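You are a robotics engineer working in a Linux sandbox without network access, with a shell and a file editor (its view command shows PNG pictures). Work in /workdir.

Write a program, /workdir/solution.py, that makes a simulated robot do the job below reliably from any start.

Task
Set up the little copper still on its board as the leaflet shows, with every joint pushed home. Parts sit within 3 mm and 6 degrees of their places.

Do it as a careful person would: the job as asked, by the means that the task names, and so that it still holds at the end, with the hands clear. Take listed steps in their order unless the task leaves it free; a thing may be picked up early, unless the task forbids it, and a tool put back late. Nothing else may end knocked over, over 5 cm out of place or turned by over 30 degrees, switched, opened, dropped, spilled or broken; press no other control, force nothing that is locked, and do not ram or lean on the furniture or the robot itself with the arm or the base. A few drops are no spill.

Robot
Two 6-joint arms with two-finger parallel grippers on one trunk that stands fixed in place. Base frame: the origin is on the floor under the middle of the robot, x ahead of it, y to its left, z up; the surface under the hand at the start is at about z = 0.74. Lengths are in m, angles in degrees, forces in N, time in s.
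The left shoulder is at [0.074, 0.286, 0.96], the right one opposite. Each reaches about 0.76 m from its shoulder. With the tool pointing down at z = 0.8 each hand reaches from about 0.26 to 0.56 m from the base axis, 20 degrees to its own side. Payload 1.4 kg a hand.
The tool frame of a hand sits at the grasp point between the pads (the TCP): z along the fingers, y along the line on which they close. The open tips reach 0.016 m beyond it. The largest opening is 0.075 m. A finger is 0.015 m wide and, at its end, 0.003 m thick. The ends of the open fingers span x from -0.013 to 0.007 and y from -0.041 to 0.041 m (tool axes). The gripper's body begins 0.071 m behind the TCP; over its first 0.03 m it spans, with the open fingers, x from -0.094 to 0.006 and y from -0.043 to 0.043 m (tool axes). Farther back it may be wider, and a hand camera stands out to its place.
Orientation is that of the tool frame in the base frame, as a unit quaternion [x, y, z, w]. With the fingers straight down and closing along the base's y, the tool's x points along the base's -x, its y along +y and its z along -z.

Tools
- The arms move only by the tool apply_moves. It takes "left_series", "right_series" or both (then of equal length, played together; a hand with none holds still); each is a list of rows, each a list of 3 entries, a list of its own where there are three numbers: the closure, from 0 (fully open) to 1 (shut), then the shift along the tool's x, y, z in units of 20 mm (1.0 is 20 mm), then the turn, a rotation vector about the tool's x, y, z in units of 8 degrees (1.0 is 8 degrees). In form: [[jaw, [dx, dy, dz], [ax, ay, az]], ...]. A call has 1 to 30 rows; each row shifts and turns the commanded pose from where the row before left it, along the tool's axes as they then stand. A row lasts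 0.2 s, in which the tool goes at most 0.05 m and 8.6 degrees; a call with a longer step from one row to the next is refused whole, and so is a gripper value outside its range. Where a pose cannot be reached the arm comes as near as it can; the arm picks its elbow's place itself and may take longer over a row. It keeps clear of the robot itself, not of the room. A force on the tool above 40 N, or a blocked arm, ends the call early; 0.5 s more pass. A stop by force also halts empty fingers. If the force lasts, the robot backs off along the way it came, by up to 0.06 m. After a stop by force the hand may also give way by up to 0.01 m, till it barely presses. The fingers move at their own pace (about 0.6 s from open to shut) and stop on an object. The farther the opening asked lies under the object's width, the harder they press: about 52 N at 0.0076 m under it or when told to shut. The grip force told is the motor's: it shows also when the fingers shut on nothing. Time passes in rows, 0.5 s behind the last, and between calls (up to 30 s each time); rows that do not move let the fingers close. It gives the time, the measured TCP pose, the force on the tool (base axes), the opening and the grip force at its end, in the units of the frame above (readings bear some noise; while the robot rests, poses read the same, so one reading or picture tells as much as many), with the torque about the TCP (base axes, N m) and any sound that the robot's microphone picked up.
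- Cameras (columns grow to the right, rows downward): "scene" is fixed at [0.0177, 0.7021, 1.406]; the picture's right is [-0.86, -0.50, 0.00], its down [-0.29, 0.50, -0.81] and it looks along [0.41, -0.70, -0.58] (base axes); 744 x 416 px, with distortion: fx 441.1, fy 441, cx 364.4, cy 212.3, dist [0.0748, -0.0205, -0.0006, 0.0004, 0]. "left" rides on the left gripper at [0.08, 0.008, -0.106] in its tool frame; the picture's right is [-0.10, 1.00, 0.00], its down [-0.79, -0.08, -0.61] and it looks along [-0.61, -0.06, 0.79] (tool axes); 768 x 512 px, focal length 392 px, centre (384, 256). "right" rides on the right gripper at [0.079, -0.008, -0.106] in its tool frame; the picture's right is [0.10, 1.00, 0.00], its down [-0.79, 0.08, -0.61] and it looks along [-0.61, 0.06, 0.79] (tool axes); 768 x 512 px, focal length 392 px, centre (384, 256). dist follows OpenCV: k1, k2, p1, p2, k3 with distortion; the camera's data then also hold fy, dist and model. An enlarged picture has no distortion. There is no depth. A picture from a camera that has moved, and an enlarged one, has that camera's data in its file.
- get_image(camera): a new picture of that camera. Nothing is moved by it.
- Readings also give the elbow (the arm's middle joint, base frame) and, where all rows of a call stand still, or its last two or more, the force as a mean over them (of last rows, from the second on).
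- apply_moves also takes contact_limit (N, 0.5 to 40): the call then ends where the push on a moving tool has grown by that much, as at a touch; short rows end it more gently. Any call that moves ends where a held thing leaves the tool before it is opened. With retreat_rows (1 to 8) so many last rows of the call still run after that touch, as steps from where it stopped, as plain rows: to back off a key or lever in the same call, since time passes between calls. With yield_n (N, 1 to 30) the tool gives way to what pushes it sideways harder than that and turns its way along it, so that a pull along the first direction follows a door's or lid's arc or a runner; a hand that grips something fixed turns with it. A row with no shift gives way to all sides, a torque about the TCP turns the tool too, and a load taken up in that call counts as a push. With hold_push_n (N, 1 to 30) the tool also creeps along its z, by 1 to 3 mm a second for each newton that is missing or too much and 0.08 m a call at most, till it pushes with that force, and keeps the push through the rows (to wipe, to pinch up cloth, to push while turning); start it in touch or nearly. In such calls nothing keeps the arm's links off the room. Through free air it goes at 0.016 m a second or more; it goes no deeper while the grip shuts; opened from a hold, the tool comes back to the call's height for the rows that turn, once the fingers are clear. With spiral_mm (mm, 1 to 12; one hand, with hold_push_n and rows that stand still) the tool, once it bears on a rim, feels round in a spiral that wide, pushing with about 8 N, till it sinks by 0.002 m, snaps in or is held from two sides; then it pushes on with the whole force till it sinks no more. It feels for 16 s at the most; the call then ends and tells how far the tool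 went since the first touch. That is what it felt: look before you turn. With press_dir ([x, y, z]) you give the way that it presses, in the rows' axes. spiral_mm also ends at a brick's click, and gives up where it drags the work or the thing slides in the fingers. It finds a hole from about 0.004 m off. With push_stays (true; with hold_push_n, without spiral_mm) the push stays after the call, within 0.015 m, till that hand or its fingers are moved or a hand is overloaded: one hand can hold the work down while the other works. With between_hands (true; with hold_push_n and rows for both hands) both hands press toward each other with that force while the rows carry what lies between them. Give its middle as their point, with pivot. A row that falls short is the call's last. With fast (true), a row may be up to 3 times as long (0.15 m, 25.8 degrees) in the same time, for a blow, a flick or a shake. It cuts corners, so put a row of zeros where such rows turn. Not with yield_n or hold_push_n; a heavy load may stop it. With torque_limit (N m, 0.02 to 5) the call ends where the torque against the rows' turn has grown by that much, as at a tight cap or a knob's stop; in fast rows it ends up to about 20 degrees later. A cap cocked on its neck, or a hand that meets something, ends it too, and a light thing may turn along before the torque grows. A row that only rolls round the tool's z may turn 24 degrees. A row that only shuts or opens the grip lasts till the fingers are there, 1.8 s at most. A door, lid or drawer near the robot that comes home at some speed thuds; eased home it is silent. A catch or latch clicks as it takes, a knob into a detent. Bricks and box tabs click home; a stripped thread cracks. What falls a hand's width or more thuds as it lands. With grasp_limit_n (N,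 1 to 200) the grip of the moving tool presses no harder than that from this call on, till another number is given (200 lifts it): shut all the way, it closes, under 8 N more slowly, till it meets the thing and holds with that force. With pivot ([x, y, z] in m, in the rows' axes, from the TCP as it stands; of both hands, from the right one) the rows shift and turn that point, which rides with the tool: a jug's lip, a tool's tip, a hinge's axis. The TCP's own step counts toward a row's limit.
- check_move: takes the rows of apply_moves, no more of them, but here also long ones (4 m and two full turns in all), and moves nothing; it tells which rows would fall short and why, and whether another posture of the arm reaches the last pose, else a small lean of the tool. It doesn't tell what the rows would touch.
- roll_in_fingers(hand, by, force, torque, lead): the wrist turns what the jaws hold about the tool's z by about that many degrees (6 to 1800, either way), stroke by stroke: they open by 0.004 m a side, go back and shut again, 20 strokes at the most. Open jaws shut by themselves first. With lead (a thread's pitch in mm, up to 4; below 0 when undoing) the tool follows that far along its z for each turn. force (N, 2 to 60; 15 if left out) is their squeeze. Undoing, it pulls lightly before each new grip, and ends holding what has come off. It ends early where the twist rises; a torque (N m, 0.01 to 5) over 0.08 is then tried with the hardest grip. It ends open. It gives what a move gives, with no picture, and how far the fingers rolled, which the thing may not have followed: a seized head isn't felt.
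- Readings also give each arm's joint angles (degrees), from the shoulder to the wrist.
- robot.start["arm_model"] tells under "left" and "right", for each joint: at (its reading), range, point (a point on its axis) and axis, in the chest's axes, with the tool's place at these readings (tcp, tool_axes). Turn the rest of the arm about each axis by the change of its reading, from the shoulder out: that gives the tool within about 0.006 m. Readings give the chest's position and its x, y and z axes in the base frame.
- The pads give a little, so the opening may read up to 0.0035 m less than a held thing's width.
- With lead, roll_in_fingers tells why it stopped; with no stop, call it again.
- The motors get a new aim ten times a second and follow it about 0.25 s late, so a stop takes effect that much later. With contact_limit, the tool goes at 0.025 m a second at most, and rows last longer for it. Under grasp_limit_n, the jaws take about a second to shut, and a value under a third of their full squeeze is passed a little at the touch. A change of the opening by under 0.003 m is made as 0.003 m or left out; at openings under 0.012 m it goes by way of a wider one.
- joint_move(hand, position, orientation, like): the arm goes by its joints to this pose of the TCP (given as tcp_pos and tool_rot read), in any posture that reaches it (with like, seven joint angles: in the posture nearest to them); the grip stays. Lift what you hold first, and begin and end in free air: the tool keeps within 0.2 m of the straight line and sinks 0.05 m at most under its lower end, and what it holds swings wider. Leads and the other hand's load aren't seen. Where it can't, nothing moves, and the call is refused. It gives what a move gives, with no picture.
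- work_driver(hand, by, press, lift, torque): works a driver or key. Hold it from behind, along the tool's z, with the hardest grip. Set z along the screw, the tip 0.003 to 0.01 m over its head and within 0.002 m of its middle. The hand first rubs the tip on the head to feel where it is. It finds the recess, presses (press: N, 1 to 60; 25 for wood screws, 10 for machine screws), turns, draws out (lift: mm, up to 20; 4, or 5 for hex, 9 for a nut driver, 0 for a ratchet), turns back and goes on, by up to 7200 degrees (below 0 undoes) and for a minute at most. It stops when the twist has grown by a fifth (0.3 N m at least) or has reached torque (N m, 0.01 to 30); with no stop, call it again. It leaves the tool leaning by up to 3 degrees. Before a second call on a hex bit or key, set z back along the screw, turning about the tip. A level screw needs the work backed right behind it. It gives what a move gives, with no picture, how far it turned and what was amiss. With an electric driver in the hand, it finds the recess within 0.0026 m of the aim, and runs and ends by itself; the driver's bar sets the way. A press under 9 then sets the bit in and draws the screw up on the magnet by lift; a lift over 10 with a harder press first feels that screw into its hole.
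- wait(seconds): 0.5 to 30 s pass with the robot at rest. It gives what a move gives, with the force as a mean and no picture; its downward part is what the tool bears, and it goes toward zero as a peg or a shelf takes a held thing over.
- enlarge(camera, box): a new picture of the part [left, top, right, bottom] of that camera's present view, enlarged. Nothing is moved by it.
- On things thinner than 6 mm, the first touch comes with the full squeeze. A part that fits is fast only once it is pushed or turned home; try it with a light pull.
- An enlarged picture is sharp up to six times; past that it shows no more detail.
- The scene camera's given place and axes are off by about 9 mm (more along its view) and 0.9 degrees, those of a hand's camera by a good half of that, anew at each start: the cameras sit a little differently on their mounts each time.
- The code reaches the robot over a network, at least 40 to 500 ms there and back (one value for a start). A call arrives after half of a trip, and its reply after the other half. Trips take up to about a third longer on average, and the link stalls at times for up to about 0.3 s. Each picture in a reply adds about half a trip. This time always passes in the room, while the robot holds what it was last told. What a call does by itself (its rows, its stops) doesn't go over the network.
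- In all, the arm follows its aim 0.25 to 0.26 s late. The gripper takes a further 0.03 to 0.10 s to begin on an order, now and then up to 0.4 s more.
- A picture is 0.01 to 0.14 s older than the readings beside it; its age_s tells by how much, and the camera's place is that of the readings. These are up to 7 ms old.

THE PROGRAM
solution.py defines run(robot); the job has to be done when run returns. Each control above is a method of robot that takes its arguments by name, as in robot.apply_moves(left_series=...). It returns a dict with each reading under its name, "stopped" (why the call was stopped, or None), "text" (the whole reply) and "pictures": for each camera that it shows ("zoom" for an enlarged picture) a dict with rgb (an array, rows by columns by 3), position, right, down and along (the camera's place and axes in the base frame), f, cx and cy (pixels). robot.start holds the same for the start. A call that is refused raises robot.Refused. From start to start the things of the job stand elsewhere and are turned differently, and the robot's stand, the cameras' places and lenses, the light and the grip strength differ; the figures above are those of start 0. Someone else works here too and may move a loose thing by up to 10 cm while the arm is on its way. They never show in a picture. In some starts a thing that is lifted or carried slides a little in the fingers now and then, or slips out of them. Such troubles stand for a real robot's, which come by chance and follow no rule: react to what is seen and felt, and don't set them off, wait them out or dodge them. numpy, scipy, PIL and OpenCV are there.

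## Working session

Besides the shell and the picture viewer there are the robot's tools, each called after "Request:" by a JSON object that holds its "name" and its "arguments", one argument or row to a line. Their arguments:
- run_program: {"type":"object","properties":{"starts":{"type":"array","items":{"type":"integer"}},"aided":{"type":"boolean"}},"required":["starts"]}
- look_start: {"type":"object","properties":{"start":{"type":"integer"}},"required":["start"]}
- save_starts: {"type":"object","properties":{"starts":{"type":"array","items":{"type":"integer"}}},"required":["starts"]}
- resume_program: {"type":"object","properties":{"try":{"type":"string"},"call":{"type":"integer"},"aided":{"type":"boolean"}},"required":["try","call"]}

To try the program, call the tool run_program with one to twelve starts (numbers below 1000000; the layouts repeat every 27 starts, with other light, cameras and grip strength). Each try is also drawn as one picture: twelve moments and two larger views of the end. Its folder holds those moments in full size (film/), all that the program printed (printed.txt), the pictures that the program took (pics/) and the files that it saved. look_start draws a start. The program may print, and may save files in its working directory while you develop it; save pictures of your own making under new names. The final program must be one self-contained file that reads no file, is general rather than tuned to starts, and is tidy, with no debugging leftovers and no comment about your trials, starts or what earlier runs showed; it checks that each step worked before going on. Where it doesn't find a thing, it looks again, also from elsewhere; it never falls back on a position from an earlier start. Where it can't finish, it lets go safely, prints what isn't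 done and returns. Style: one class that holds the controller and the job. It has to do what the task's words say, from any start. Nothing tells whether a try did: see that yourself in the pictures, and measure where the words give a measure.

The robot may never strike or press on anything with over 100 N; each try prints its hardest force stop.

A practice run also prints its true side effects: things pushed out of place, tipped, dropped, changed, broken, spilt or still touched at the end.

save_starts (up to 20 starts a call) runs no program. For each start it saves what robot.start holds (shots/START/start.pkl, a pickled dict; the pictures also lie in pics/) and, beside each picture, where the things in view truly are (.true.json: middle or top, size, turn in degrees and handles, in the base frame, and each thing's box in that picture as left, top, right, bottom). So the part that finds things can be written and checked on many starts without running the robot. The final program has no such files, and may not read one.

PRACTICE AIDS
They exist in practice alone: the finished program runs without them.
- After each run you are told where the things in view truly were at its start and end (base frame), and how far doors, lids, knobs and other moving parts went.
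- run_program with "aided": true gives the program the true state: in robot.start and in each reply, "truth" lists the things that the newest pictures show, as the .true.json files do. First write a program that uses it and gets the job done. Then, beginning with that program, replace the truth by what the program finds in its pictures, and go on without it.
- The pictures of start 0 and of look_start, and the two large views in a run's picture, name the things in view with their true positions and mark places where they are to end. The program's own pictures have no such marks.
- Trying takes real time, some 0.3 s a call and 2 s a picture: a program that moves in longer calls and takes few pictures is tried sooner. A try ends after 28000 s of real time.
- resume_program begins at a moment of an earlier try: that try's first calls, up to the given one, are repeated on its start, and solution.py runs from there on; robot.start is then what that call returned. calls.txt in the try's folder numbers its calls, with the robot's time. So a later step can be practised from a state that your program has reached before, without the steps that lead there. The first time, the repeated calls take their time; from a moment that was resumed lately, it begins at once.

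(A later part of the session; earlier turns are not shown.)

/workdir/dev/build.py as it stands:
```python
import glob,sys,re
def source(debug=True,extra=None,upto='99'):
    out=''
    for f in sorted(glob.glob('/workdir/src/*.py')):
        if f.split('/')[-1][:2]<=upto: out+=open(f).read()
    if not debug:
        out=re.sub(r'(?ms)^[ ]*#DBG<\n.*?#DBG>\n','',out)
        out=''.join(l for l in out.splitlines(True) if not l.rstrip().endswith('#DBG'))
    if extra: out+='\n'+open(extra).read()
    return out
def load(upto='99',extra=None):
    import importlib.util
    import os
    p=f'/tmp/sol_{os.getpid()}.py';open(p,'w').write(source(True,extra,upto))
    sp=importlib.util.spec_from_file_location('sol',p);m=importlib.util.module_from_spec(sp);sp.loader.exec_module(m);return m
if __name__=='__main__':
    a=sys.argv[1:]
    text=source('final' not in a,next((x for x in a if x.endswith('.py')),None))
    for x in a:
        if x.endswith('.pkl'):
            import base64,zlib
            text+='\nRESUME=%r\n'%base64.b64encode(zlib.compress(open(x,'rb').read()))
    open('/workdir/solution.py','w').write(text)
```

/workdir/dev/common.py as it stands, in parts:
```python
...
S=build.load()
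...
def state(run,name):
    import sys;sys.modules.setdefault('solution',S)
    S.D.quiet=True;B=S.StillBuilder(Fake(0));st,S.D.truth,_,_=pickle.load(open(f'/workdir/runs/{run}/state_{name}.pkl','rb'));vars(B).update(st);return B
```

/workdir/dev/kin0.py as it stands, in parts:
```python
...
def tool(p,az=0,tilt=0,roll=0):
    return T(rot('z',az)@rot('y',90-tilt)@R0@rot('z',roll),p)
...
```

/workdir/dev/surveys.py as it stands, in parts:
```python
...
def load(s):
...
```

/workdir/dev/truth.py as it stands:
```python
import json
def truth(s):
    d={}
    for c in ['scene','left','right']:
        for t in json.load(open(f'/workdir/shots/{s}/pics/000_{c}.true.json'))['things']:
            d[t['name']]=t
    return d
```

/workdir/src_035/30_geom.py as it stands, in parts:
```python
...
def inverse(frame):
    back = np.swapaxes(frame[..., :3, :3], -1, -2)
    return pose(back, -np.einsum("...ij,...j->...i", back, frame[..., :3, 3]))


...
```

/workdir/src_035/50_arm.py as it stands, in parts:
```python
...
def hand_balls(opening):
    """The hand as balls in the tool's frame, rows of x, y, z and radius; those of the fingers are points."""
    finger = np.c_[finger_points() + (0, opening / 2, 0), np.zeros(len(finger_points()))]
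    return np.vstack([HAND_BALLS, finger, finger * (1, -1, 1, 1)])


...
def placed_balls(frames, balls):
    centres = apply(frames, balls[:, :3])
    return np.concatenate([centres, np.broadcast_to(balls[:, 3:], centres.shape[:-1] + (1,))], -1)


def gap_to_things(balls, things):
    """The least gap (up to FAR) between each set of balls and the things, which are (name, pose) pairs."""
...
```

Request:
{"name": "run_program", "arguments": {
  "starts": [4020,4021,4022,4023,4024,4025,4026,4029,4030,4034],
  "aided": true
}}

```text
start 4020: the program ran to its end; ended at 1512 s after 872 calls; force stops 0; side effects: none; picture: runs/035_start4020/film.png
truly, at the start (base frame, m): still board middle [0.508, -0.034, 0.754], turned 21.0 degrees; spirit burner middle [0.44, 0.309, 0.758], turned 172.0 degrees; iron furnace middle [0.39, 0.178, 0.766], turned 33.0 degrees; copper boiler middle [0.562, 0.217, 0.778], turned -80.0 degrees; herb sieve middle [0.298, 0.469, 0.756], turned 52.0 degrees; copper dome middle [0.526, 0.331, 0.77], turned 87.0 degrees; tasting cup middle [0.476, -0.452, 0.761], turned 89.0 degrees; tub stand middle [0.38, -0.26, 0.772], turned -122.0 degrees; cooling tub middle [0.624, -0.198, 0.778], turned 173.0 degrees; copper worm middle [0.32, -0.388, 0.781], turned -180.0 degrees; swan neck middle [0.533, -0.337, 0.782], turned -159.0 degrees; thermometer middle [0.634, -0.486, 0.752], turned -68.0 degrees; thermometer holder middle [0.38, -0.425, 0.749], turned -90.0 degrees; pipe holder middle [0.534, -0.337, 0.759], turned -159.0 degrees
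truly, at the end (base frame, m): still board middle [0.508, -0.034, 0.754], turned 21.0 degrees; spirit burner middle [0.448, -0.059, 0.775], turned 132.0 degrees; iron furnace middle [0.448, -0.058, 0.784], turned 15.0 degrees; copper boiler middle [0.447, -0.057, 0.838], turned -117.0 degrees; copper dome middle [0.448, -0.058, 0.898], turned 38.0 degrees; tasting cup middle [0.569, -0.011, 0.779], turned 173.0 degrees; tub stand middle [0.569, -0.01, 0.79], turned -159.0 degrees; cooling tub middle [0.569, -0.011, 0.852], turned -173.0 degrees; copper worm middle [0.569, -0.011, 0.867], turned -116.0 degrees; swan neck middle [0.509, -0.034, 0.932], turned 21.0 degrees; thermometer middle [0.468, -0.05, 0.968], turned -23.0 degrees; thermometer holder middle [0.38, -0.425, 0.749], turned -90.0 degrees
The still is set up.
advance the cup is not where it was

start 4021: the program ran to its end; ended at 1557 s after 836 calls; force stops 2, the hardest at 40 N; side effects: none; picture: runs/035_start4021/film.png
truly, at the start (base frame, m): still board middle [0.412, -0.158, 0.754], turned 170.0 degrees; spirit burner middle [0.588, 0.316, 0.758], turned -132.0 degrees; iron furnace middle [0.35, 0.194, 0.766], turned -79.0 degrees; copper boiler middle [0.573, 0.094, 0.778], turned 33.0 degrees; herb sieve middle [0.445, 0.073, 0.756], turned -98.0 degrees; copper dome middle [0.431, 0.346, 0.77], turned -79.0 degrees; tasting cup middle [0.532, -0.558, 0.761], turned -42.0 degrees; tub stand middle [0.556, -0.418, 0.772], turned 91.0 degrees; cooling tub middle [0.482, -0.306, 0.778], turned -95.0 degrees; copper worm middle [0.575, -0.31, 0.781], turned -44.0 degrees; swan neck middle [0.41, -0.432, 0.782], turned -174.0 degrees; thermometer middle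 [0.318, -0.516, 0.752], turned -10.0 degrees; pipe holder middle [0.41, -0.432, 0.759], turned -174.0 degrees; thermometer holder middle [0.38, -0.525, 0.749], turned -90.0 degrees
truly, at the end (base frame, m): still board middle [0.412, -0.158, 0.754], turned 170.0 degrees; spirit burner middle [0.477, -0.169, 0.775], turned 164.0 degrees; iron furnace middle [0.475, -0.17, 0.784], turned -120.0 degrees; copper boiler middle [0.475, -0.171, 0.838], turned -4.0 degrees; copper dome middle [0.475, -0.171, 0.898], turned -137.0 degrees; tasting cup middle [0.347, -0.147, 0.779], turned 12.0 degrees; tub stand middle [0.348, -0.146, 0.79], turned -10.0 degrees; cooling tub middle [0.347, -0.146, 0.852], turned -63.0 degrees; copper worm middle [0.347, -0.146, 0.867], turned -18.0 degrees; swan neck middle [0.411, -0.158, 0.932], turned 170.0 degrees; thermometer middle [0.454, -0.166, 0.968], turned 42.0 degrees; thermometer holder middle [0.38, -0.525, 0.749], turned -90.0 degrees; pipe holder middle [0.41, -0.432, 0.759], turned -174.0 degrees
The still is set up.
advance the left arm met something on its way; advance the left hand did not get to its place

start 4022: the program ran to its end; ended at 1343 s after 754 calls; force stops 0; side effects: none; picture: runs/035_start4022/film.png
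truly, at the start (base frame, m): still board middle [0.387, -0.035, 0.754], turned -88.0 degrees; spirit burner middle [0.32, 0.34, 0.758], turned 115.0 degrees; iron furnace middle [0.221, 0.162, 0.766], turned 155.0 degrees; copper boiler middle [0.427, 0.198, 0.778], turned -124.0 degrees; herb sieve middle [0.355, 0.505, 0.756], turned -83.0 degrees; copper dome middle [0.439, 0.379, 0.77], turned 19.0 degrees; tasting cup middle [0.568, -0.227, 0.761], turned -140.0 degrees; tub stand middle [0.222, -0.08, 0.772], turned 55.0 degrees; cooling tub middle [0.537, 0.02, 0.778], turned 31.0 degrees; copper worm middle [0.511, -0.49, 0.781], turned -1.0 degrees; swan neck middle [0.397, -0.253, 0.782], turned -166.0 degrees; thermometer middle [0.35, -0.442, 0.752], turned -102.0 degrees; pipe holder middle [0.397, -0.253, 0.759], turned -166.0 degrees; thermometer holder middle [0.28, -0.425, 0.749], turned -90.0 degrees
truly, at the end (base frame, m): still board middle [0.387, -0.035, 0.754], turned -88.0 degrees; spirit burner middle [0.384, 0.03, 0.775], turned 62.0 degrees; iron furnace middle [0.384, 0.03, 0.784], turned 153.0 degrees; copper boiler middle [0.383, 0.03, 0.838], turned -147.0 degrees; copper dome middle [0.383, 0.031, 0.898], turned -33.0 degrees; tasting cup middle [0.389, -0.1, 0.779], turned -109.0 degrees; tub stand middle [0.389, -0.099, 0.79], turned 92.0 degrees; cooling tub middle [0.389, -0.099, 0.852], turned 11.0 degrees; copper worm middle [0.389, -0.099, 0.867], turned 53.0 degrees; swan neck middle [0.386, -0.035, 0.932], turned -87.0 degrees; thermometer middle [0.384, 0.008, 0.968], turned -36.0 degrees; thermometer holder middle [0.28, -0.425, 0.749], turned -90.0 degrees
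The still is set up.

start 4023: the program ran to its end; ended at 1040 s after 727 calls; force stops 0; side effects: none; picture: runs/035_start4023/film.png
truly, at the start (base frame, m): still board middle [0.425, -0.042, 0.754], turned -87.0 degrees; spirit burner middle [0.577, 0.074, 0.758], turned -38.0 degrees; iron furnace middle [0.294, 0.209, 0.766], turned -163.0 degrees; copper boiler middle [0.435, 0.174, 0.778], turned -177.0 degrees; herb sieve middle [0.497, 0.418, 0.756], turned -96.0 degrees; copper dome middle [0.308, 0.345, 0.77], turned 59.0 degrees; tasting cup middle [0.428, -0.507, 0.761], turned 16.0 degrees; tub stand middle [0.352, -0.28, 0.772], turned 95.0 degrees; cooling tub middle [0.531, -0.263, 0.778], turned 37.0 degrees; copper worm middle [0.682, -0.386, 0.781], turned -95.0 degrees; swan neck middle [0.428, -0.369, 0.782], turned 178.0 degrees; thermometer middle [0.274, -0.452, 0.752], turned 17.0 degrees; pipe holder middle [0.429, -0.369, 0.759], turned 178.0 degrees; thermometer holder middle [0.33, -0.475, 0.749], turned -90.0 degrees
truly, at the end (base frame, m): still board middle [0.425, -0.042, 0.754], turned -87.0 degrees; spirit burner middle [0.422, 0.023, 0.775], turned -50.0 degrees; iron furnace middle [0.421, 0.022, 0.784], turned 171.0 degrees; copper boiler middle [0.422, 0.023, 0.838], turned 162.0 degrees; copper dome middle [0.422, 0.023, 0.898], turned 7.0 degrees; tasting cup middle [0.429, -0.106, 0.779], turned 76.0 degrees; tub stand middle [0.429, -0.107, 0.79], turned 93.0 degrees; cooling tub middle [0.429, -0.107, 0.852], turned 59.0 degrees; copper worm middle [0.428, -0.107, 0.867], turned -57.0 degrees; swan neck middle [0.425, -0.043, 0.932], turned -87.0 degrees; thermometer middle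 [0.423, 0.001, 0.968], turned 126.0 degrees; thermometer holder middle [0.33, -0.475, 0.749], turned -90.0 degrees; pipe holder middle [0.428, -0.369, 0.759], turned 178.0 degrees
The still is set up.

start 4024: the program ran to its end; ended at 1119 s after 744 calls; force stops 0; side effects: none; picture: runs/035_start4024/film.png
truly, at the start (base frame, m): still board middle [0.342, -0.17, 0.754], turned -160.0 degrees; spirit burner middle [0.31, 0.025, 0.758], turned -140.0 degrees; iron furnace middle [0.397, 0.144, 0.766], turned 142.0 degrees; copper boiler middle [0.56, 0.101, 0.778], turned 169.0 degrees; herb sieve middle [0.43, 0.359, 0.756], turned -110.0 degrees; copper dome middle [0.263, 0.286, 0.77], turned 156.0 degrees; tasting cup middle [0.509, -0.457, 0.761], turned -114.0 degrees; tub stand middle [0.369, -0.571, 0.772], turned -7.0 degrees; cooling tub middle [0.561, -0.038, 0.778], turned 158.0 degrees; copper worm middle [0.555, -0.186, 0.781], turned 70.0 degrees; swan neck middle [0.335, -0.386, 0.782], turned 169.0 degrees; thermometer middle [0.548, -0.539, 0.752], turned -169.0 degrees; pipe holder middle [0.336, -0.386, 0.759], turned 169.0 degrees; thermometer holder middle [0.33, -0.475, 0.749], turned -90.0 degrees
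truly, at the end (base frame, m): still board middle [0.343, -0.17, 0.754], turned -160.0 degrees; spirit burner middle [0.403, -0.148, 0.775], turned -170.0 degrees; iron furnace middle [0.404, -0.148, 0.784], turned 117.0 degrees; copper boiler middle [0.404, -0.147, 0.838], turned 140.0 degrees; copper dome middle [0.404, -0.148, 0.898], turned 110.0 degrees; tasting cup middle [0.282, -0.193, 0.779], turned -71.0 degrees; tub stand middle [0.282, -0.192, 0.79], turned 21.0 degrees; cooling tub middle [0.281, -0.192, 0.852], turned 151.0 degrees; copper worm middle [0.281, -0.192, 0.867], turned 84.0 degrees; swan neck middle [0.342, -0.17, 0.932], turned -160.0 degrees; thermometer middle [0.383, -0.155, 0.968], turned -116.0 degrees; thermometer holder middle [0.33, -0.475, 0.749], turned -90.0 degrees; pipe holder middle [0.336, -0.386, 0.759], turned 169.0 degrees
The still is set up.

start 4025: the program ran to its end; ended at 1800 s after 995 calls; force stops 0; side effects: none; picture: runs/035_start4025/film.png
truly, at the start (base frame, m): still board middle [0.429, -0.044, 0.754], turned 26.0 degrees; iron furnace middle [0.251, 0.216, 0.766], turned 37.0 degrees; copper boiler middle [0.418, 0.151, 0.778], turned -85.0 degrees; herb sieve middle [0.413, 0.44, 0.756], turned -144.0 degrees; copper dome middle [0.434, 0.329, 0.77], turned 86.0 degrees; tasting cup middle [0.341, -0.503, 0.761], turned -117.0 degrees; tub stand middle [0.312, -0.232, 0.772], turned -157.0 degrees; cooling tub middle [0.533, -0.266, 0.778], turned -39.0 degrees; copper worm middle [0.201, -0.502, 0.781], turned 132.0 degrees; swan neck middle [0.501, -0.411, 0.782], turned 146.0 degrees; thermometer middle [0.206, -0.407, 0.752], turned -35.0 degrees; thermometer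 holder middle [0.28, -0.475, 0.749], turned -90.0 degrees; pipe holder middle [0.501, -0.412, 0.759], turned 146.0 degrees
truly, at the end (base frame, m): still board middle [0.429, -0.044, 0.754], turned 26.0 degrees; iron furnace middle [0.37, -0.072, 0.784], turned 3.0 degrees; copper boiler middle [0.37, -0.071, 0.838], turned -116.0 degrees; copper dome middle [0.37, -0.072, 0.898], turned 28.0 degrees; tasting cup middle [0.488, -0.015, 0.779], turned -53.0 degrees; tub stand middle [0.487, -0.015, 0.79], turned -154.0 degrees; cooling tub middle [0.487, -0.015, 0.852], turned -11.0 degrees; copper worm middle [0.487, -0.014, 0.867], turned -144.0 degrees; swan neck middle [0.429, -0.042, 0.932], turned 26.0 degrees; thermometer middle [0.39, -0.062, 0.968], turned -64.0 degrees; thermometer holder middle [0.28, -0.475, 0.749], turned -90.0 degrees
The still is set up.
advance the neck slipped out of the left hand; advance the fingers met something on their way to the neck; advance no grasp takes the neck to its place; advance the fingers met something on their way to the neck; advance no grasp takes the neck to its place; advance the fingers met something on their way to the neck; advance no grasp takes the neck to its place

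start 4026: the program ran to its end; ended at 1120 s after 827 calls; force stops 0; side effects: none; picture: runs/035_start4026/film.png
truly, at the start (base frame, m): still board middle [0.456, -0.073, 0.754], turned -95.0 degrees; spirit burner middle [0.293, 0.051, 0.758], turned -105.0 degrees; iron furnace middle [0.392, 0.176, 0.766], turned -16.0 degrees; copper boiler middle [0.542, 0.174, 0.778], turned -112.0 degrees; herb sieve middle [0.318, 0.371, 0.756], turned -45.0 degrees; copper dome middle [0.586, 0.025, 0.77], turned -74.0 degrees; tasting cup middle [0.332, -0.234, 0.761], turned -103.0 degrees; tub stand middle [0.48, -0.261, 0.772], turned 12.0 degrees; cooling tub middle [0.591, -0.116, 0.778], turned -93.0 degrees; copper worm middle [0.667, -0.473, 0.781], turned -22.0 degrees; swan neck middle [0.436, -0.396, 0.782], turned -172.0 degrees; thermometer middle [0.338, -0.316, 0.752], turned 32.0 degrees; pipe holder middle [0.436, -0.396, 0.759], turned -172.0 degrees; thermometer holder middle [0.38, -0.475, 0.749], turned -90.0 degrees
truly, at the end (base frame, m): still board middle [0.456, -0.073, 0.754], turned -95.0 degrees; spirit burner middle [0.461, -0.008, 0.775], turned -127.0 degrees; iron furnace middle [0.462, -0.007, 0.784], turned -32.0 degrees; copper boiler middle [0.462, -0.008, 0.838], turned -130.0 degrees; copper dome middle [0.462, -0.008, 0.898], turned -84.0 degrees; tasting cup middle [0.45, -0.138, 0.779], turned -89.0 degrees; tub stand middle [0.45, -0.138, 0.79], turned 85.0 degrees; cooling tub middle [0.451, -0.137, 0.852], turned -91.0 degrees; copper worm middle [0.45, -0.138, 0.867], turned 20.0 degrees; swan neck middle [0.456, -0.073, 0.932], turned -95.0 degrees; thermometer middle [0.459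, -0.03, 0.968], turned 64.0 degrees; thermometer holder middle [0.38, -0.475, 0.749], turned -90.0 degrees; pipe holder middle [0.436, -0.396, 0.759], turned -172.0 degrees
The still is set up.
advance the dome has slid in the fingers

start 4029: the program ran to its end; ended at 1779 s after 789 calls; force stops 0; side effects: yd still stand on the floor; picture: runs/035_start4029/film.png
truly, at the start (base frame, m): still board middle [0.397, 0.16, 0.754], turned -172.0 degrees; spirit burner middle [0.512, 0.47, 0.758], turned 137.0 degrees; iron furnace middle [0.337, 0.345, 0.766], turned 0.0 degrees; copper boiler middle [0.533, 0.335, 0.778], turned -81.0 degrees; herb sieve middle [0.61, 0.517, 0.756], turned 75.0 degrees; copper dome middle [0.483, 0.586, 0.77], turned -57.0 degrees; tasting cup middle [0.507, -0.361, 0.761], turned -134.0 degrees; tub stand middle [0.613, 0.069, 0.772], turned -50.0 degrees; cooling tub middle [0.551, -0.059, 0.778], turned -87.0 degrees; copper worm middle [0.322, -0.175, 0.781], turned -55.0 degrees; swan neck middle [0.494, -0.182, 0.782], turned 175.0 degrees; thermometer middle [0.741, -0.068, 0.752], turned -163.0 degrees; thermometer holder middle [0.38, -0.275, 0.749], turned -90.0 degrees; pipe holder middle [0.494, -0.182, 0.759], turned 175.0 degrees
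truly, at the end (base frame, m): still board middle [0.397, 0.16, 0.754], turned -172.0 degrees; spirit burner middle [0.462, 0.17, 0.775], turned 102.0 degrees; iron furnace middle [0.461, 0.168, 0.784], turned -23.0 degrees; copper boiler middle [0.533, 0.335, 0.778], turned -81.0 degrees; herb sieve middle [0.61, 0.517, 0.756], turned 75.0 degrees; copper dome middle [0.483, 0.586, 0.77], turned -57.0 degrees; tasting cup middle [0.332, 0.151, 0.779], turned -67.0 degrees; cooling tub middle [0.479, -0.062, 0.778], turned -80.0 degrees; copper worm middle [0.322, -0.175, 0.781], turned -55.0 degrees; swan neck middle [0.494, -0.182, 0.782], turned 175.0 degrees; thermometer middle [0.741, -0.068, 0.752], turned -163.0 degrees
Not done: stand, tub, boiler, worm, sieve, dome, neck, thermometer not in place (the stand is nowhere to be seen).
advance the furnace is not where it was; advance the furnace is nowhere to be seen; advance the stand is not where it was; advance the stand is nowhere to be seen; advance the stand is nowhere to be seen; build the stand is nowhere to be seen

start 4030: the program ran to its end; ended at 1120 s after 787 calls; force stops 0; side effects: none; picture: runs/035_start4030/film.png
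truly, at the start (base frame, m): still board middle [0.344, -0.04, 0.754], turned -95.0 degrees; spirit burner middle [0.532, -0.018, 0.758], turned -44.0 degrees; iron furnace middle [0.499, -0.156, 0.766], turned 71.0 degrees; copper boiler middle [0.364, 0.19, 0.778], turned -6.0 degrees; herb sieve middle [0.217, 0.4, 0.756], turned -89.0 degrees; copper dome middle [0.554, 0.169, 0.77], turned -17.0 degrees; tasting cup middle [0.34, -0.572, 0.761], turned -62.0 degrees; tub stand middle [0.289, -0.254, 0.772], turned 71.0 degrees; cooling tub middle [0.494, -0.285, 0.778], turned 17.0 degrees; copper worm middle [0.444, -0.461, 0.781], turned -127.0 degrees; swan neck middle [0.291, -0.382, 0.782], turned 170.0 degrees; thermometer middle [0.194, -0.479, 0.752], turned 96.0 degrees; pipe holder middle [0.292, -0.382, 0.759], turned 170.0 degrees; thermometer holder middle [0.28, -0.475, 0.749], turned -90.0 degrees
truly, at the end (base frame, m): still board middle [0.344, -0.04, 0.754], turned -95.0 degrees; spirit burner middle [0.35, 0.024, 0.775], turned -24.0 degrees; iron furnace middle [0.349, 0.025, 0.784], turned 101.0 degrees; copper boiler middle [0.35, 0.026, 0.838], turned -30.0 degrees; copper dome middle [0.35, 0.026, 0.898], turned -46.0 degrees; tasting cup middle [0.339, -0.105, 0.779], turned 21.0 degrees; tub stand middle [0.339, -0.105, 0.79], turned 85.0 degrees; cooling tub middle [0.338, -0.104, 0.852], turned 48.0 degrees; copper worm middle [0.339, -0.105, 0.867], turned -68.0 degrees; swan neck middle [0.344, -0.04, 0.932], turned -95.0 degrees; thermometer middle [0.348, 0.004, 0.968], turned 84.0 degrees; thermometer holder middle [0.28, -0.475, 0.749], turned -90.0 degrees; pipe holder middle [0.292, -0.382, 0.759], turned 170.0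 degrees
The still is set up.
advance the furnace is not where it was; advance the worm slipped out of the right hand

start 4034: the program ran to its end; ended at 1388 s after 778 calls; force stops 0; side effects: none; picture: runs/035_start4034/film.png
truly, at the start (base frame, m): still board middle [0.361, -0.036, 0.754], turned 83.0 degrees; spirit burner middle [0.379, 0.149, 0.758], turned -17.0 degrees; iron furnace middle [0.455, 0.377, 0.766], turned -164.0 degrees; copper boiler middle [0.569, 0.137, 0.778], turned -93.0 degrees; herb sieve middle [0.519, 0.251, 0.756], turned 22.0 degrees; copper dome middle [0.534, -0.116, 0.77], turned 38.0 degrees; tasting cup middle [0.532, -0.529, 0.761], turned 60.0 degrees; tub stand middle [0.278, -0.251, 0.772], turned -17.0 degrees; cooling tub middle [0.505, -0.236, 0.778], turned 164.0 degrees; copper worm middle [0.613, -0.571, 0.781], turned -44.0 degrees; swan neck middle [0.495, -0.405, 0.782], turned -169.0 degrees; thermometer middle [0.265, -0.333, 0.752], turned 25.0 degrees; thermometer holder middle [0.33, -0.525, 0.749], turned -90.0 degrees; pipe holder middle [0.495, -0.405, 0.759], turned -169.0 degrees; leaflet middle [0.728, -0.181, 0.873], turned -95.0 degrees
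truly, at the end (base frame, m): still board middle [0.361, -0.036, 0.754], turned 83.0 degrees; spirit burner middle [0.352, -0.1, 0.775], turned -45.0 degrees; iron furnace middle [0.353, -0.102, 0.784], turned 135.0 degrees; copper boiler middle [0.353, -0.101, 0.838], turned -129.0 degrees; copper dome middle [0.354, -0.102, 0.898], turned 46.0 degrees; tasting cup middle [0.369, 0.027, 0.779], turned 129.0 degrees; tub stand middle [0.369, 0.028, 0.79], turned 83.0 degrees; cooling tub middle [0.369, 0.029, 0.852], turned -150.0 degrees; copper worm middle [0.369, 0.028, 0.867], turned 31.0 degrees; swan neck middle [0.362, -0.036, 0.932], turned 83.0 degrees; thermometer middle [0.356, -0.079, 0.968], turned 46.0 degrees; thermometer holder middle [0.33, -0.525, 0.749], turned -90.0 degrees
The still is set up.
advance no free way for the left hand
```

```bash
cd /workdir; grep -nE "=====|plan |TROUBLE|REFOUND|gripped|released|on the pads|heard|stopped|later|examined" runs/035_start4029/log.txt | sed -E 's/ +/ /g' | cut -c1-220 | head -70
```

```text
13:[50 98s] later {'cup': 0.1, 'burner': 0.7, 'stand': 0.3, 'furnace': 0.2, 'tub': 0.3, 'boiler': 0.7, 'worm': 0.6, 'sieve': 0.4, 'dome': 0.9, 'thermometer': 4.6}
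14:[50 98s] ===== cup (resume at call 50)
15:[50 98s] plan cup right seat cost 0.30 grasp [ 0. 0. 36.] w 40 pad [-6. 0. 0.] tilt 20 q [-8. 43. 93. 23. 90. 1.] -> [59. 55. 65. 38. 90. 0.] goal [0.33 0.15 0.76] lean 0
21:[63 148s] gripped cup width 37.8 of 40.5 [ 0.4 0.13 0.32 -2.8 4.35 -2.97]
26:[65 150s] on the pads [-6. 0. 0.] -> [-4.76 -0.12 -0.44]
27:[65 150s] plan cup right seat cost 0.25 grasp [ 0. 0. 36.] w 40 pad [-4.76 -0.12 -0.44] tilt 20 q [-8. 40. 90. 29. 91. 1.] -> [59. 58. 60. 43. 90. 0.] goal [0.33 0.15 0.76] lean 0
58:[115 215s] released off [-0.7 -0.51 0.49] [-0.21 0.1 0.93] TRUE(115) cup rel [65.62 -0.13] z [18. 60.] tilt 0 yaw -67.0 est [65.72 0.33] lean 0.2
59:[115 215s] ===== burner (resume at call 115)
60:[115 215s] plan burner left seat cost 1.49 grasp [ 0. 0. 16.] w 44 pad [-3. 0. 12.] tilt 5 q [-22. 62. 57. 54. 89. 2.] -> [18. 46. 83. 44. 89. -4.] goal [0.46 0.17 0.76] lean 0
66:[129 249s] gripped burner width 42.7 of 44.0 [ 0.12 0.24 -1.48 3.1 -0.87 4.85]
70:[131 251s] on the pads [-3. 0. 12.] -> [-5.09 -0.3 10.55]
71:[131 251s] plan burner left seat cost 1.66 grasp [ 0. 0. 16.] w 44 pad [-5.09 -0.3 10.55] tilt 5 q [-22. 60. 55. 59. 90. 2.] -> [17. 46. 84. 44. 90. 6.] goal [0.46 0.17 0.76] lean 0
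96:[173 307s] released off [ 0.28 0.6 -0.4 ] [ 0.07 -0.1 -0.85] TRUE(173) burner rel [-64.77 -1. ] z [18. 53.] tilt 0 yaw 102.0 est [-65.34 -0.54] lean 0.2
97:[173 307s] ===== stand (resume at call 173)
98:[173 307s] plan stand left seat cost 1.12 grasp [ 0. 0. 58.] w 58 pad [-6. 0. 0.] tilt 40 q [ 18. 59. 64. 20. 71. -25.] -> [ 40. 6. 146. -2. 119. 41.] goal [0.33 0.15 0.76] lean 0
104:[183 330s] gripped stand width 57.4 of 58.0 [-0.16 -0.13 -0.39 -2.19 4.49 -1.52]
108:[185 332s] on the pads [-6. 0. 0.] -> [-6.74 -0.19 -0.22]
109:[185 332s] plan stand left seat cost 1.09 grasp [ 0. 0. 58.] w 58 pad [-6.74 -0.19 -0.22] tilt 40 q [ 18. 56. 61. 25. 71. -24.] -> [ 39. 6. 146. -2. 118. 41.] goal [0.33 0.15 0.76] lean 0
123:[210 372s] call apply_moves {'contact_limit': np.float64(8.0)} stopped: stopped in row 8 (left hand): the force on the tool changed by as much as was asked; the commanded pose now li | 
131:[223 386s] call apply_moves {} stopped: | left hand out of reach, approached as far as the arm can: row 4 (row 4: the arm would meet the robot's body; short by 0.006 m and 0.0 degrees)
136:[227 386s] released off [ 0.17 -0.06 -0.52] [-0.13 -0.12 0.14] TRUE(227) stand rel [64.63 0.01] z [18. 82.] tilt 0 yaw 8.0 est [64.89 0.01] lean 0.1
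137:[227 386s] ===== furnace (resume at call 227)
138:[227 386s] plan furnace left seat cost 0.56 grasp [ 0. 47.5 47. ] w 7 pad [-6. 0. 0.] tilt 20 q [-20. 9. 144. 5. 89. 1.] -> [ 11. 31. 105. 22. 90. 0.] goal [0.46 0.17 0.76] lean 0
142:[232 404s] TROUBLE advance the furnace is not where it was
163:[256 470s] examined furnace 0.19/4551 picture 30 [175.03 163.23 797.26] lean 81 [0.35 0.39 0.77] 0
179:[275 506s] examined furnace 0.34/8661 picture 35 [339.12 385.59 766.07] lean 0 [0.35 0.38 0.77] 0
216:[313 624s] examined furnace 0.10/5862 picture 45 [187.04 70.71 803.26] lean 117 [0.35 0.38 0.77] 0
242:[334 676s] TROUBLE advance the furnace is nowhere to be seen
243:[337 690s] call apply_moves {} stopped: | heard: thud, thud, thud
264:[360 730s] examined furnace 0.80/8648 picture 58 [338.79 385.41 766.71] lean 0 [0.35 0.38 0.77] 0
266:[360 730s] REFOUND furnace [338.84 385.46 739.96] lean 0 TRUE(360) furnace rel [ 19.33 -228.92] z [ 0. 52.] tilt 0 yaw 10.0 est [ 19.88 -230.31] lean 0.0
286:[382 768s] examined block 0.93/2760 picture 65 [ 385.9 -276.96 748.62] lean 0 [ 0.38 -0.28 0.75] 0
288:[382 768s] REFOUND block [ 385.9 -276.97 739.79] lean 0 TRUE(382) block rel [ 77.37 428.4 ] z [ 0. 18.] tilt 0 yaw -90.0 est [ 78.4 431.38] lean 0.0
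308:[406 809s] examined boiler 0.81/7796 picture 72 [527.83 338.59 777.35] lean 0 [0.53 0.34 0.78] 0
310:[406 809s] REFOUND boiler [527.93 338.65 739.97] lean 0 TRUE(406) boiler rel [-159.03 -154.37] z [ 0. 76.] tilt 0 yaw -81.0 est [-158.91 -154.9 ] lean 0.0
330:[428 847s] examined pipe holder 0.87/4920 picture 79 [ 498.47 -180.72 759.38] lean 0 [ 0.49 -0.18 0.76] 0
332:[428 847s] REFOUND pipe holder [ 498.47 -180.71 739.79] lean 0 TRUE(428) pipe holder rel [-48.46 352.17] z [ 0. 39.] tilt 0 yaw 175.0 est [-47.78 354.46] lean 0.0
352:[451 885s] examined sieve 0.65/3904 picture 86 [604.64 525.48 753.11] lean 1 [0.61 0.52 0.76] 0
354:[451 885s] REFOUND sieve [604.52 525.56 737.19] lean 1 TRUE(451) sieve rel [-260.61 -323.88] z [ 0. 32.] tilt 0 yaw 75.0 est [-264.05 -326.85] lean 0.5
375:[476 941s] examined tub 0.80/7160 picture 93 [553.21 -55.54 778.55] lean 0 [ 0.55 -0.06 0.78] 0
377:[476 941s] REFOUND tub [553.27 -55.65 739.97] lean 0 TRUE(476) tub rel [-122.02 238.3 ] z [ 0. 77.] tilt 0 yaw -87.0 est [-121.77 239.4 ] lean 0.0
397:[498 987s] examined worm 0.77/3955 picture 100 [ 325.61 -177.82 781.25] lean 0 [ 0.32 -0.17 0.78] 0
399:[498 987s] REFOUND worm [ 325.67 -177.85 739.88] lean 0 TRUE(498) worm rel [120.89 321.3 ] z [ 0. 82.] tilt 0 yaw -55.0 est [121.71 324.54] lean 0.0
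400:[498 987s] plan furnace left seat cost 0.56 grasp [ 0. 47.5 47. ] w 7 pad [-6. 0. 0.] tilt 20 q [-27. 13. 139. 6. 88. -3.] -> [ 11. 32. 105. 22. 90. 0.] goal [0.46 0.17 0.76] lean 0
406:[511 1018s] gripped furnace width 6.6 of 7.0 [-0.09 -0.02 0.71 -2.4 -1.89 1.45]
410:[513 1020s] on the pads [-6. 0. 0.] -> [-6.52 0.75 1.41]
411:[513 1020s] plan furnace left seat cost 0.31 grasp [ 0. 47.5 47. ] w 7 pad [-6.52 0.75 1.41] tilt 19 q [-27. 6. 137. 17. 89. -3.] -> [ 11. 31. 105. 22. 90. 0.] goal [0.46 0.17 0.76] lean 0
436:[556 1074s] released off [-0.35 -0.94 -0.29] [ 0.06 0.03 -1.66] TRUE(556) furnace rel [-64.49 0.98] z [18. 70.] tilt 0 yaw -23.0 est [-64.51 0.9 ] lean 0.1
437:[556 1074s] ===== tub (resume at call 556)
438:[556 1074s] plan tub right seat cost 0.80 grasp [ 0. 36.5 72.5] w 5 pad [-3. -0. 6.] tilt 25 q [22. 55. 61. 37. 89. -2.] -> [54. 45. 61. 47. 88. -4.] goal [0.33 0.15 0.81] lean 0
444:[571 1101s] gripped tub width 5.6 of 5.0 [ 0.82 0.01 1.28 0.57 -1.46 2.12]
448:[573 1103s] on the pads [-3. -0. 6.] -> [-3.13 -0.41 8.14]
449:[573 1103s] plan tub right seat cost 0.62 grasp [ 0. 36.5 72.5] w 5 pad [-3.13 -0.41 8.14] tilt 24 q [22. 54. 56. 45. 89. -2.] -> [54. 44. 63. 46. 88. -4.] goal [0.33 0.15 0.81] lean 0
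458:[585 1122s] TROUBLE advance the stand is not where it was
459:[587 1131s] plan tub right table cost 2.46 grasp [ 0. 36.5 72.5] w 5 pad [-1.18 -0.49 7.2 ] tilt 25 q [ 58. 41. 61. 57. 105. 36.] -> [24. 40. 88. 25. 86. -8.] goal [ 0.48 -0.06 0.74] lean 0
489:[621 1226s] examined stand 0.28/8207 picture 120 [195.45 -49.16 770.05] lean 1 [-0.08 0.55 0.03] 90
505:[637 1285s] examined stand 0.19/8337 picture 125 [303.99 156.86 799.04] lean 1 [-0.08 0.55 0.03] 90
521:[655 1350s] examined stand 0.27/5284 picture 130 [ 196.69 -148.47 783.39] lean 93 [-0.08 0.55 0.03] 90
568:[692 1446s] TROUBLE advance the stand is nowhere to be seen
594:[719 1555s] examined stand 0.26/5994 picture 149 [ 190.35 -108.42 775.85] lean 86 [-0.08 0.55 0.03] 90
610:[736 1628s] examined stand 0.30/2990 picture 154 [ 177.33 -369.62 784.19] lean 90 [-0.08 0.55 0.03] 90
658:[779 1739s] examined stand 0.35/5947 picture 167 [735.78 23.28 771.95] lean 175 [-0.08 0.55 0.03] 90
668:[787 1764s] TROUBLE advance the stand is nowhere to be seen
669:[789 1779s] TROUBLE build the stand is nowhere to be seen
```

View /workdir/runs/035_start4029/film.png

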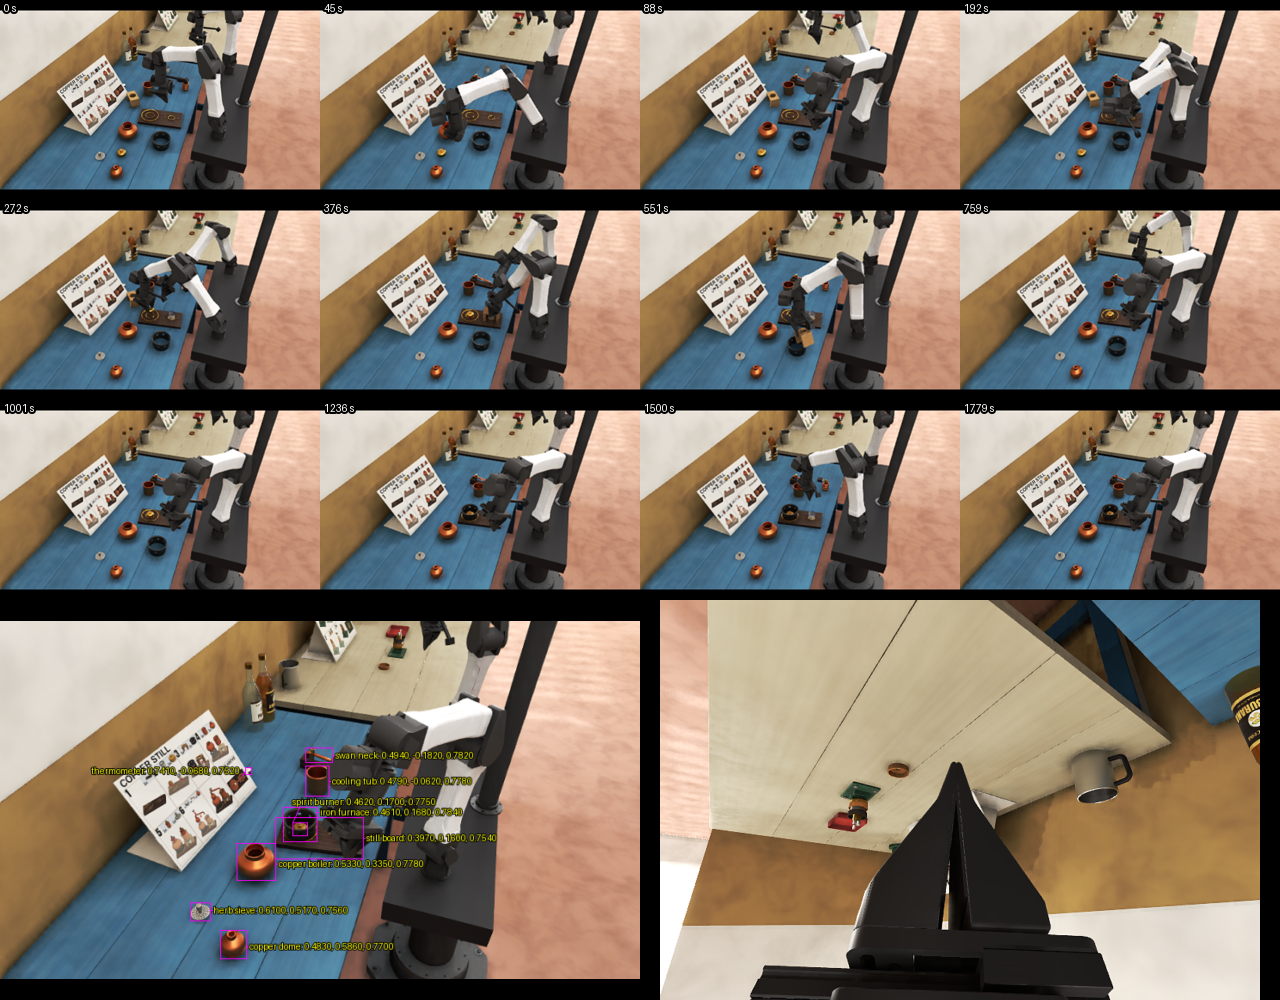

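```bash
cd /workdir; sed -n '123,146p' runs/035_start4029/log.txt | sed -E 's/ +/ /g' | cut -c1-330; cd dev; python3 - <<'EOF'
from common import *
tape,_,_=pickle.load(open('/workdir/runs/035_start4029/tape.pkl','rb'))
for i in range(218,236):
    n,a,r=tape[i]
    if r.get('left_tcp_pos') is not None: print(i+1,n,len(a.get('left_series',[])) if isinstance(a,dict) else a,np.array(r['left_tcp_pos'])*1000,'w %.1f'%(r['left_gripper_width']*1000),r['left_gripper_force'],np.delete(r['left_joint angles'],2),r['left_contact_force'])
B=state('035_start4029','furnace');arm=B.arms['left']
print('tool in stand frame',S.inverse(B.things['stand'].pose)@arm.tool.pose)
print('gap closed',[S.gap_to_things(S.placed_balls(arm.tool.pose,S.hand_balls(w)),[('stand',B.things['stand'].pose)]) for w in (0.069,0.05,0.023,0)])
EOF
```

```text
[210 372s] call apply_moves {'contact_limit': np.float64(8.0)} stopped: stopped in row 8 (left hand): the force on the tool changed by as much as was asked; the commanded pose now li | 
[210 372s] touch off [-0.08 0.68 -0.17] [ 0.18 0.4 -0.03] [-0.4 -0.6 3.9]
[213 376s] pressed [-10.6 0.1 20.3] [ 0.6 1.1 -2. 0.1 -0.5 0.15]
[221 380s] look 21 ['right', 'left'] boar:2592/0.79 dome:646/0.68 boil:1646/0.64 furn:744/0.74 siev:219/0.72 stan:3696/0.85 burn:258/0.65 tub:912/0.66 pipe:68/0.89 cup:633/0.69 ther:291/0.78
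[221 380s] right surprise [ 0.25 0.18 -0.56] [-0.05 0.05 0.02] F [-1.1 -0.4 0. ] w 0.0
[221 380s] left surprise [0.33 0.33 0.08] [ 0.06 -0.08 -0.11] F [-2.1 3.2 2.9] w 57.4
[221 380s] grip change [ 0.08 -0.48 -0.56] [ 0.46 0.35 -0.17] sd [0.07 0.09 0.08] [0.09 0.06 0.08] TRUE(221) stand rel [64.63 0.01] z [18. 82.] tilt 0 yaw 8.0 est [64.8 0.17] lean 0.3
[221 380s] seen off [ 0.2 -0.04 -0.48] [0.18 0.04 0.06]
[223 386s] call apply_moves {} stopped: | left hand out of reach, approached as far as the arm can: row 4 (row 4: the arm would meet the robot's body; short by 0.006 m and 0.0 degrees)
[227 386s] look 22 ['right', 'left'] boar:2652/0.80 dome:661/0.68 boil:1365/0.57 furn:869/0.75 siev:214/0.70 stan:3961/0.85 burn:258/0.63 tub:837/0.64 pipe:82/0.94 cup:844/0.70 ther:296/0.72
[227 386s] right surprise [ 0.15 -0.04 -0.36] [-0.03 0.03 0.01] F [-0.3 -0.1 -1. ] w 0.0
[227 386s] left surprise [ 0.33 0.58 -0.39] [ 0.07 -0.03 0.1 ] F [ 1. -0.7 -0.5] w 69.6
[227 386s] on seat stand len 3962 0.84@-0.5 0.44@3.0 0.42@5.4 0.40@10.7 [ 0.17 -0.06 -0.52 -0.13 -0.12 0.14]
[227 386s] released off [ 0.17 -0.06 -0.52] [-0.13 -0.12 0.14] TRUE(227) stand rel [64.63 0.01] z [18. 82.] tilt 0 yaw 8.0 est [64.89 0.01] lean 0.1
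[227 386s] ===== furnace (resume at call 227)
[227 386s] plan furnace left seat cost 0.56 grasp [ 0. 47.5 47. ] w 7 pad [-6. 0. 0.] tilt 20 q [-20. 9. 144. 5. 89. 1.] -> [ 11. 31. 105. 22. 90. 0.] goal [0.46 0.17 0.76] lean 0
[230 403s] sag None [-0.04 -6.58 -1.16 -1.76 0.04 -0.35]
[232 404s] look 23 ['left'] boar:668/0.84 dome:204/0.81 boil:198/0.63 furn:1428/0.03 siev:227/0.78 burn:50/0.60
[232 404s] left surprise [-0.69 -1.28 0.27] [-0.26 -0.09 -0.33] F [ 0.2 -2.1 -1.2] w 57.4
[232 404s] TROUBLE advance the furnace is not where it was
[236 412s] sag None [-0.88 0.71 0.81 0.08 0.29 0.28]
[237 412s] look 24 ['left'] boar:983/0.79 dome:489/0.76 boil:350/0.44 stan:281/0.06 burn:168/0.58 tub:320/0.55 cup:116/0.48 ther:81/0.62
[237 412s] left surprise [-0.51 -0.6 0.47] [ 0.12 0.02 -0.03] F [-0.2 0. 0.9] w 57.7
[239 417s] sag None [ 0.12 0.09 -1.71 -0.04 -0.31 -0.31]
222 apply_moves 0 [330.7 147.  814.2] w 69.6 0.1 [ 40.2   6.9 145.9  -3.  119.9  40.5] [0.8, -0.6, 0.4]
223 apply_moves 0 [321.7 143.6 823.5] w 69.6 0.0 [ 42.    3.8 146.1   0.4 120.6  42.9] [1.0, -0.7, -0.5]
228 apply_moves 0 [321.5 143.7 823.5] w 69.6 0.0 [ 42.    3.8 146.2   0.4 120.6  42.9] [0.8, -0.3, -0.6]
229 apply_moves 0 [321.5 145.2 823.5] w 57.4 36.5 [ 42.    3.7 146.4   0.3 120.9  42.8] [-0.3, 0.6, -0.6]
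230 apply_moves 0 [316.3 383.3 828.3] w 57.4 36.7 [-18.7   1.9 139.7  18.2  89.2   1.1] [-0.4, -1.7, 1.2]
231 apply_moves 0 [315.7 389.6 828.6] w 57.4 36.5 [-19.1   1.9 139.7  17.9  90.5   0.6] [0.2, -2.1, -1.2]
233 wait 0 [315.8 389.6 828.6] w 57.4 36.6 [-19.1   1.9 139.7  17.9  90.5   0.6] [-0.5, -0.8, -1.1]
234 apply_moves 0 [317.4 392.5 869.5] w 57.4 36.9 [-18.7  -3.6 134.2  28.4  91.9   0.5] [-0.1, -0.4, -1.5]
235 apply_moves 0 [317.6 392.6 870. ] w 57.7 12.9 [-18.6  -3.8 134.4  28.2  92.1   0.5] [1.8, -0.1, -1.1]
236 apply_moves 0 [259.8 452.  877.7] w 57.7 12.5 [-45.4  -7.  135.3  36.7  67.4 -43.6] [-0.2, 0.0, 0.9]
tool in stand frame [[-0.76 -0.01  0.65 -0.01]
 [-0.01  1.    0.01 -0.  ]
 [-0.65  0.   -0.76  0.06]
 [ 0.    0.    0.    1.  ]]
gap closed [np.float64(0.0035549927731678963), np.float64(-0.005004731834688912), np.float64(-0.004655855085121338), np.float64(-0.0005083508590639241)]
```

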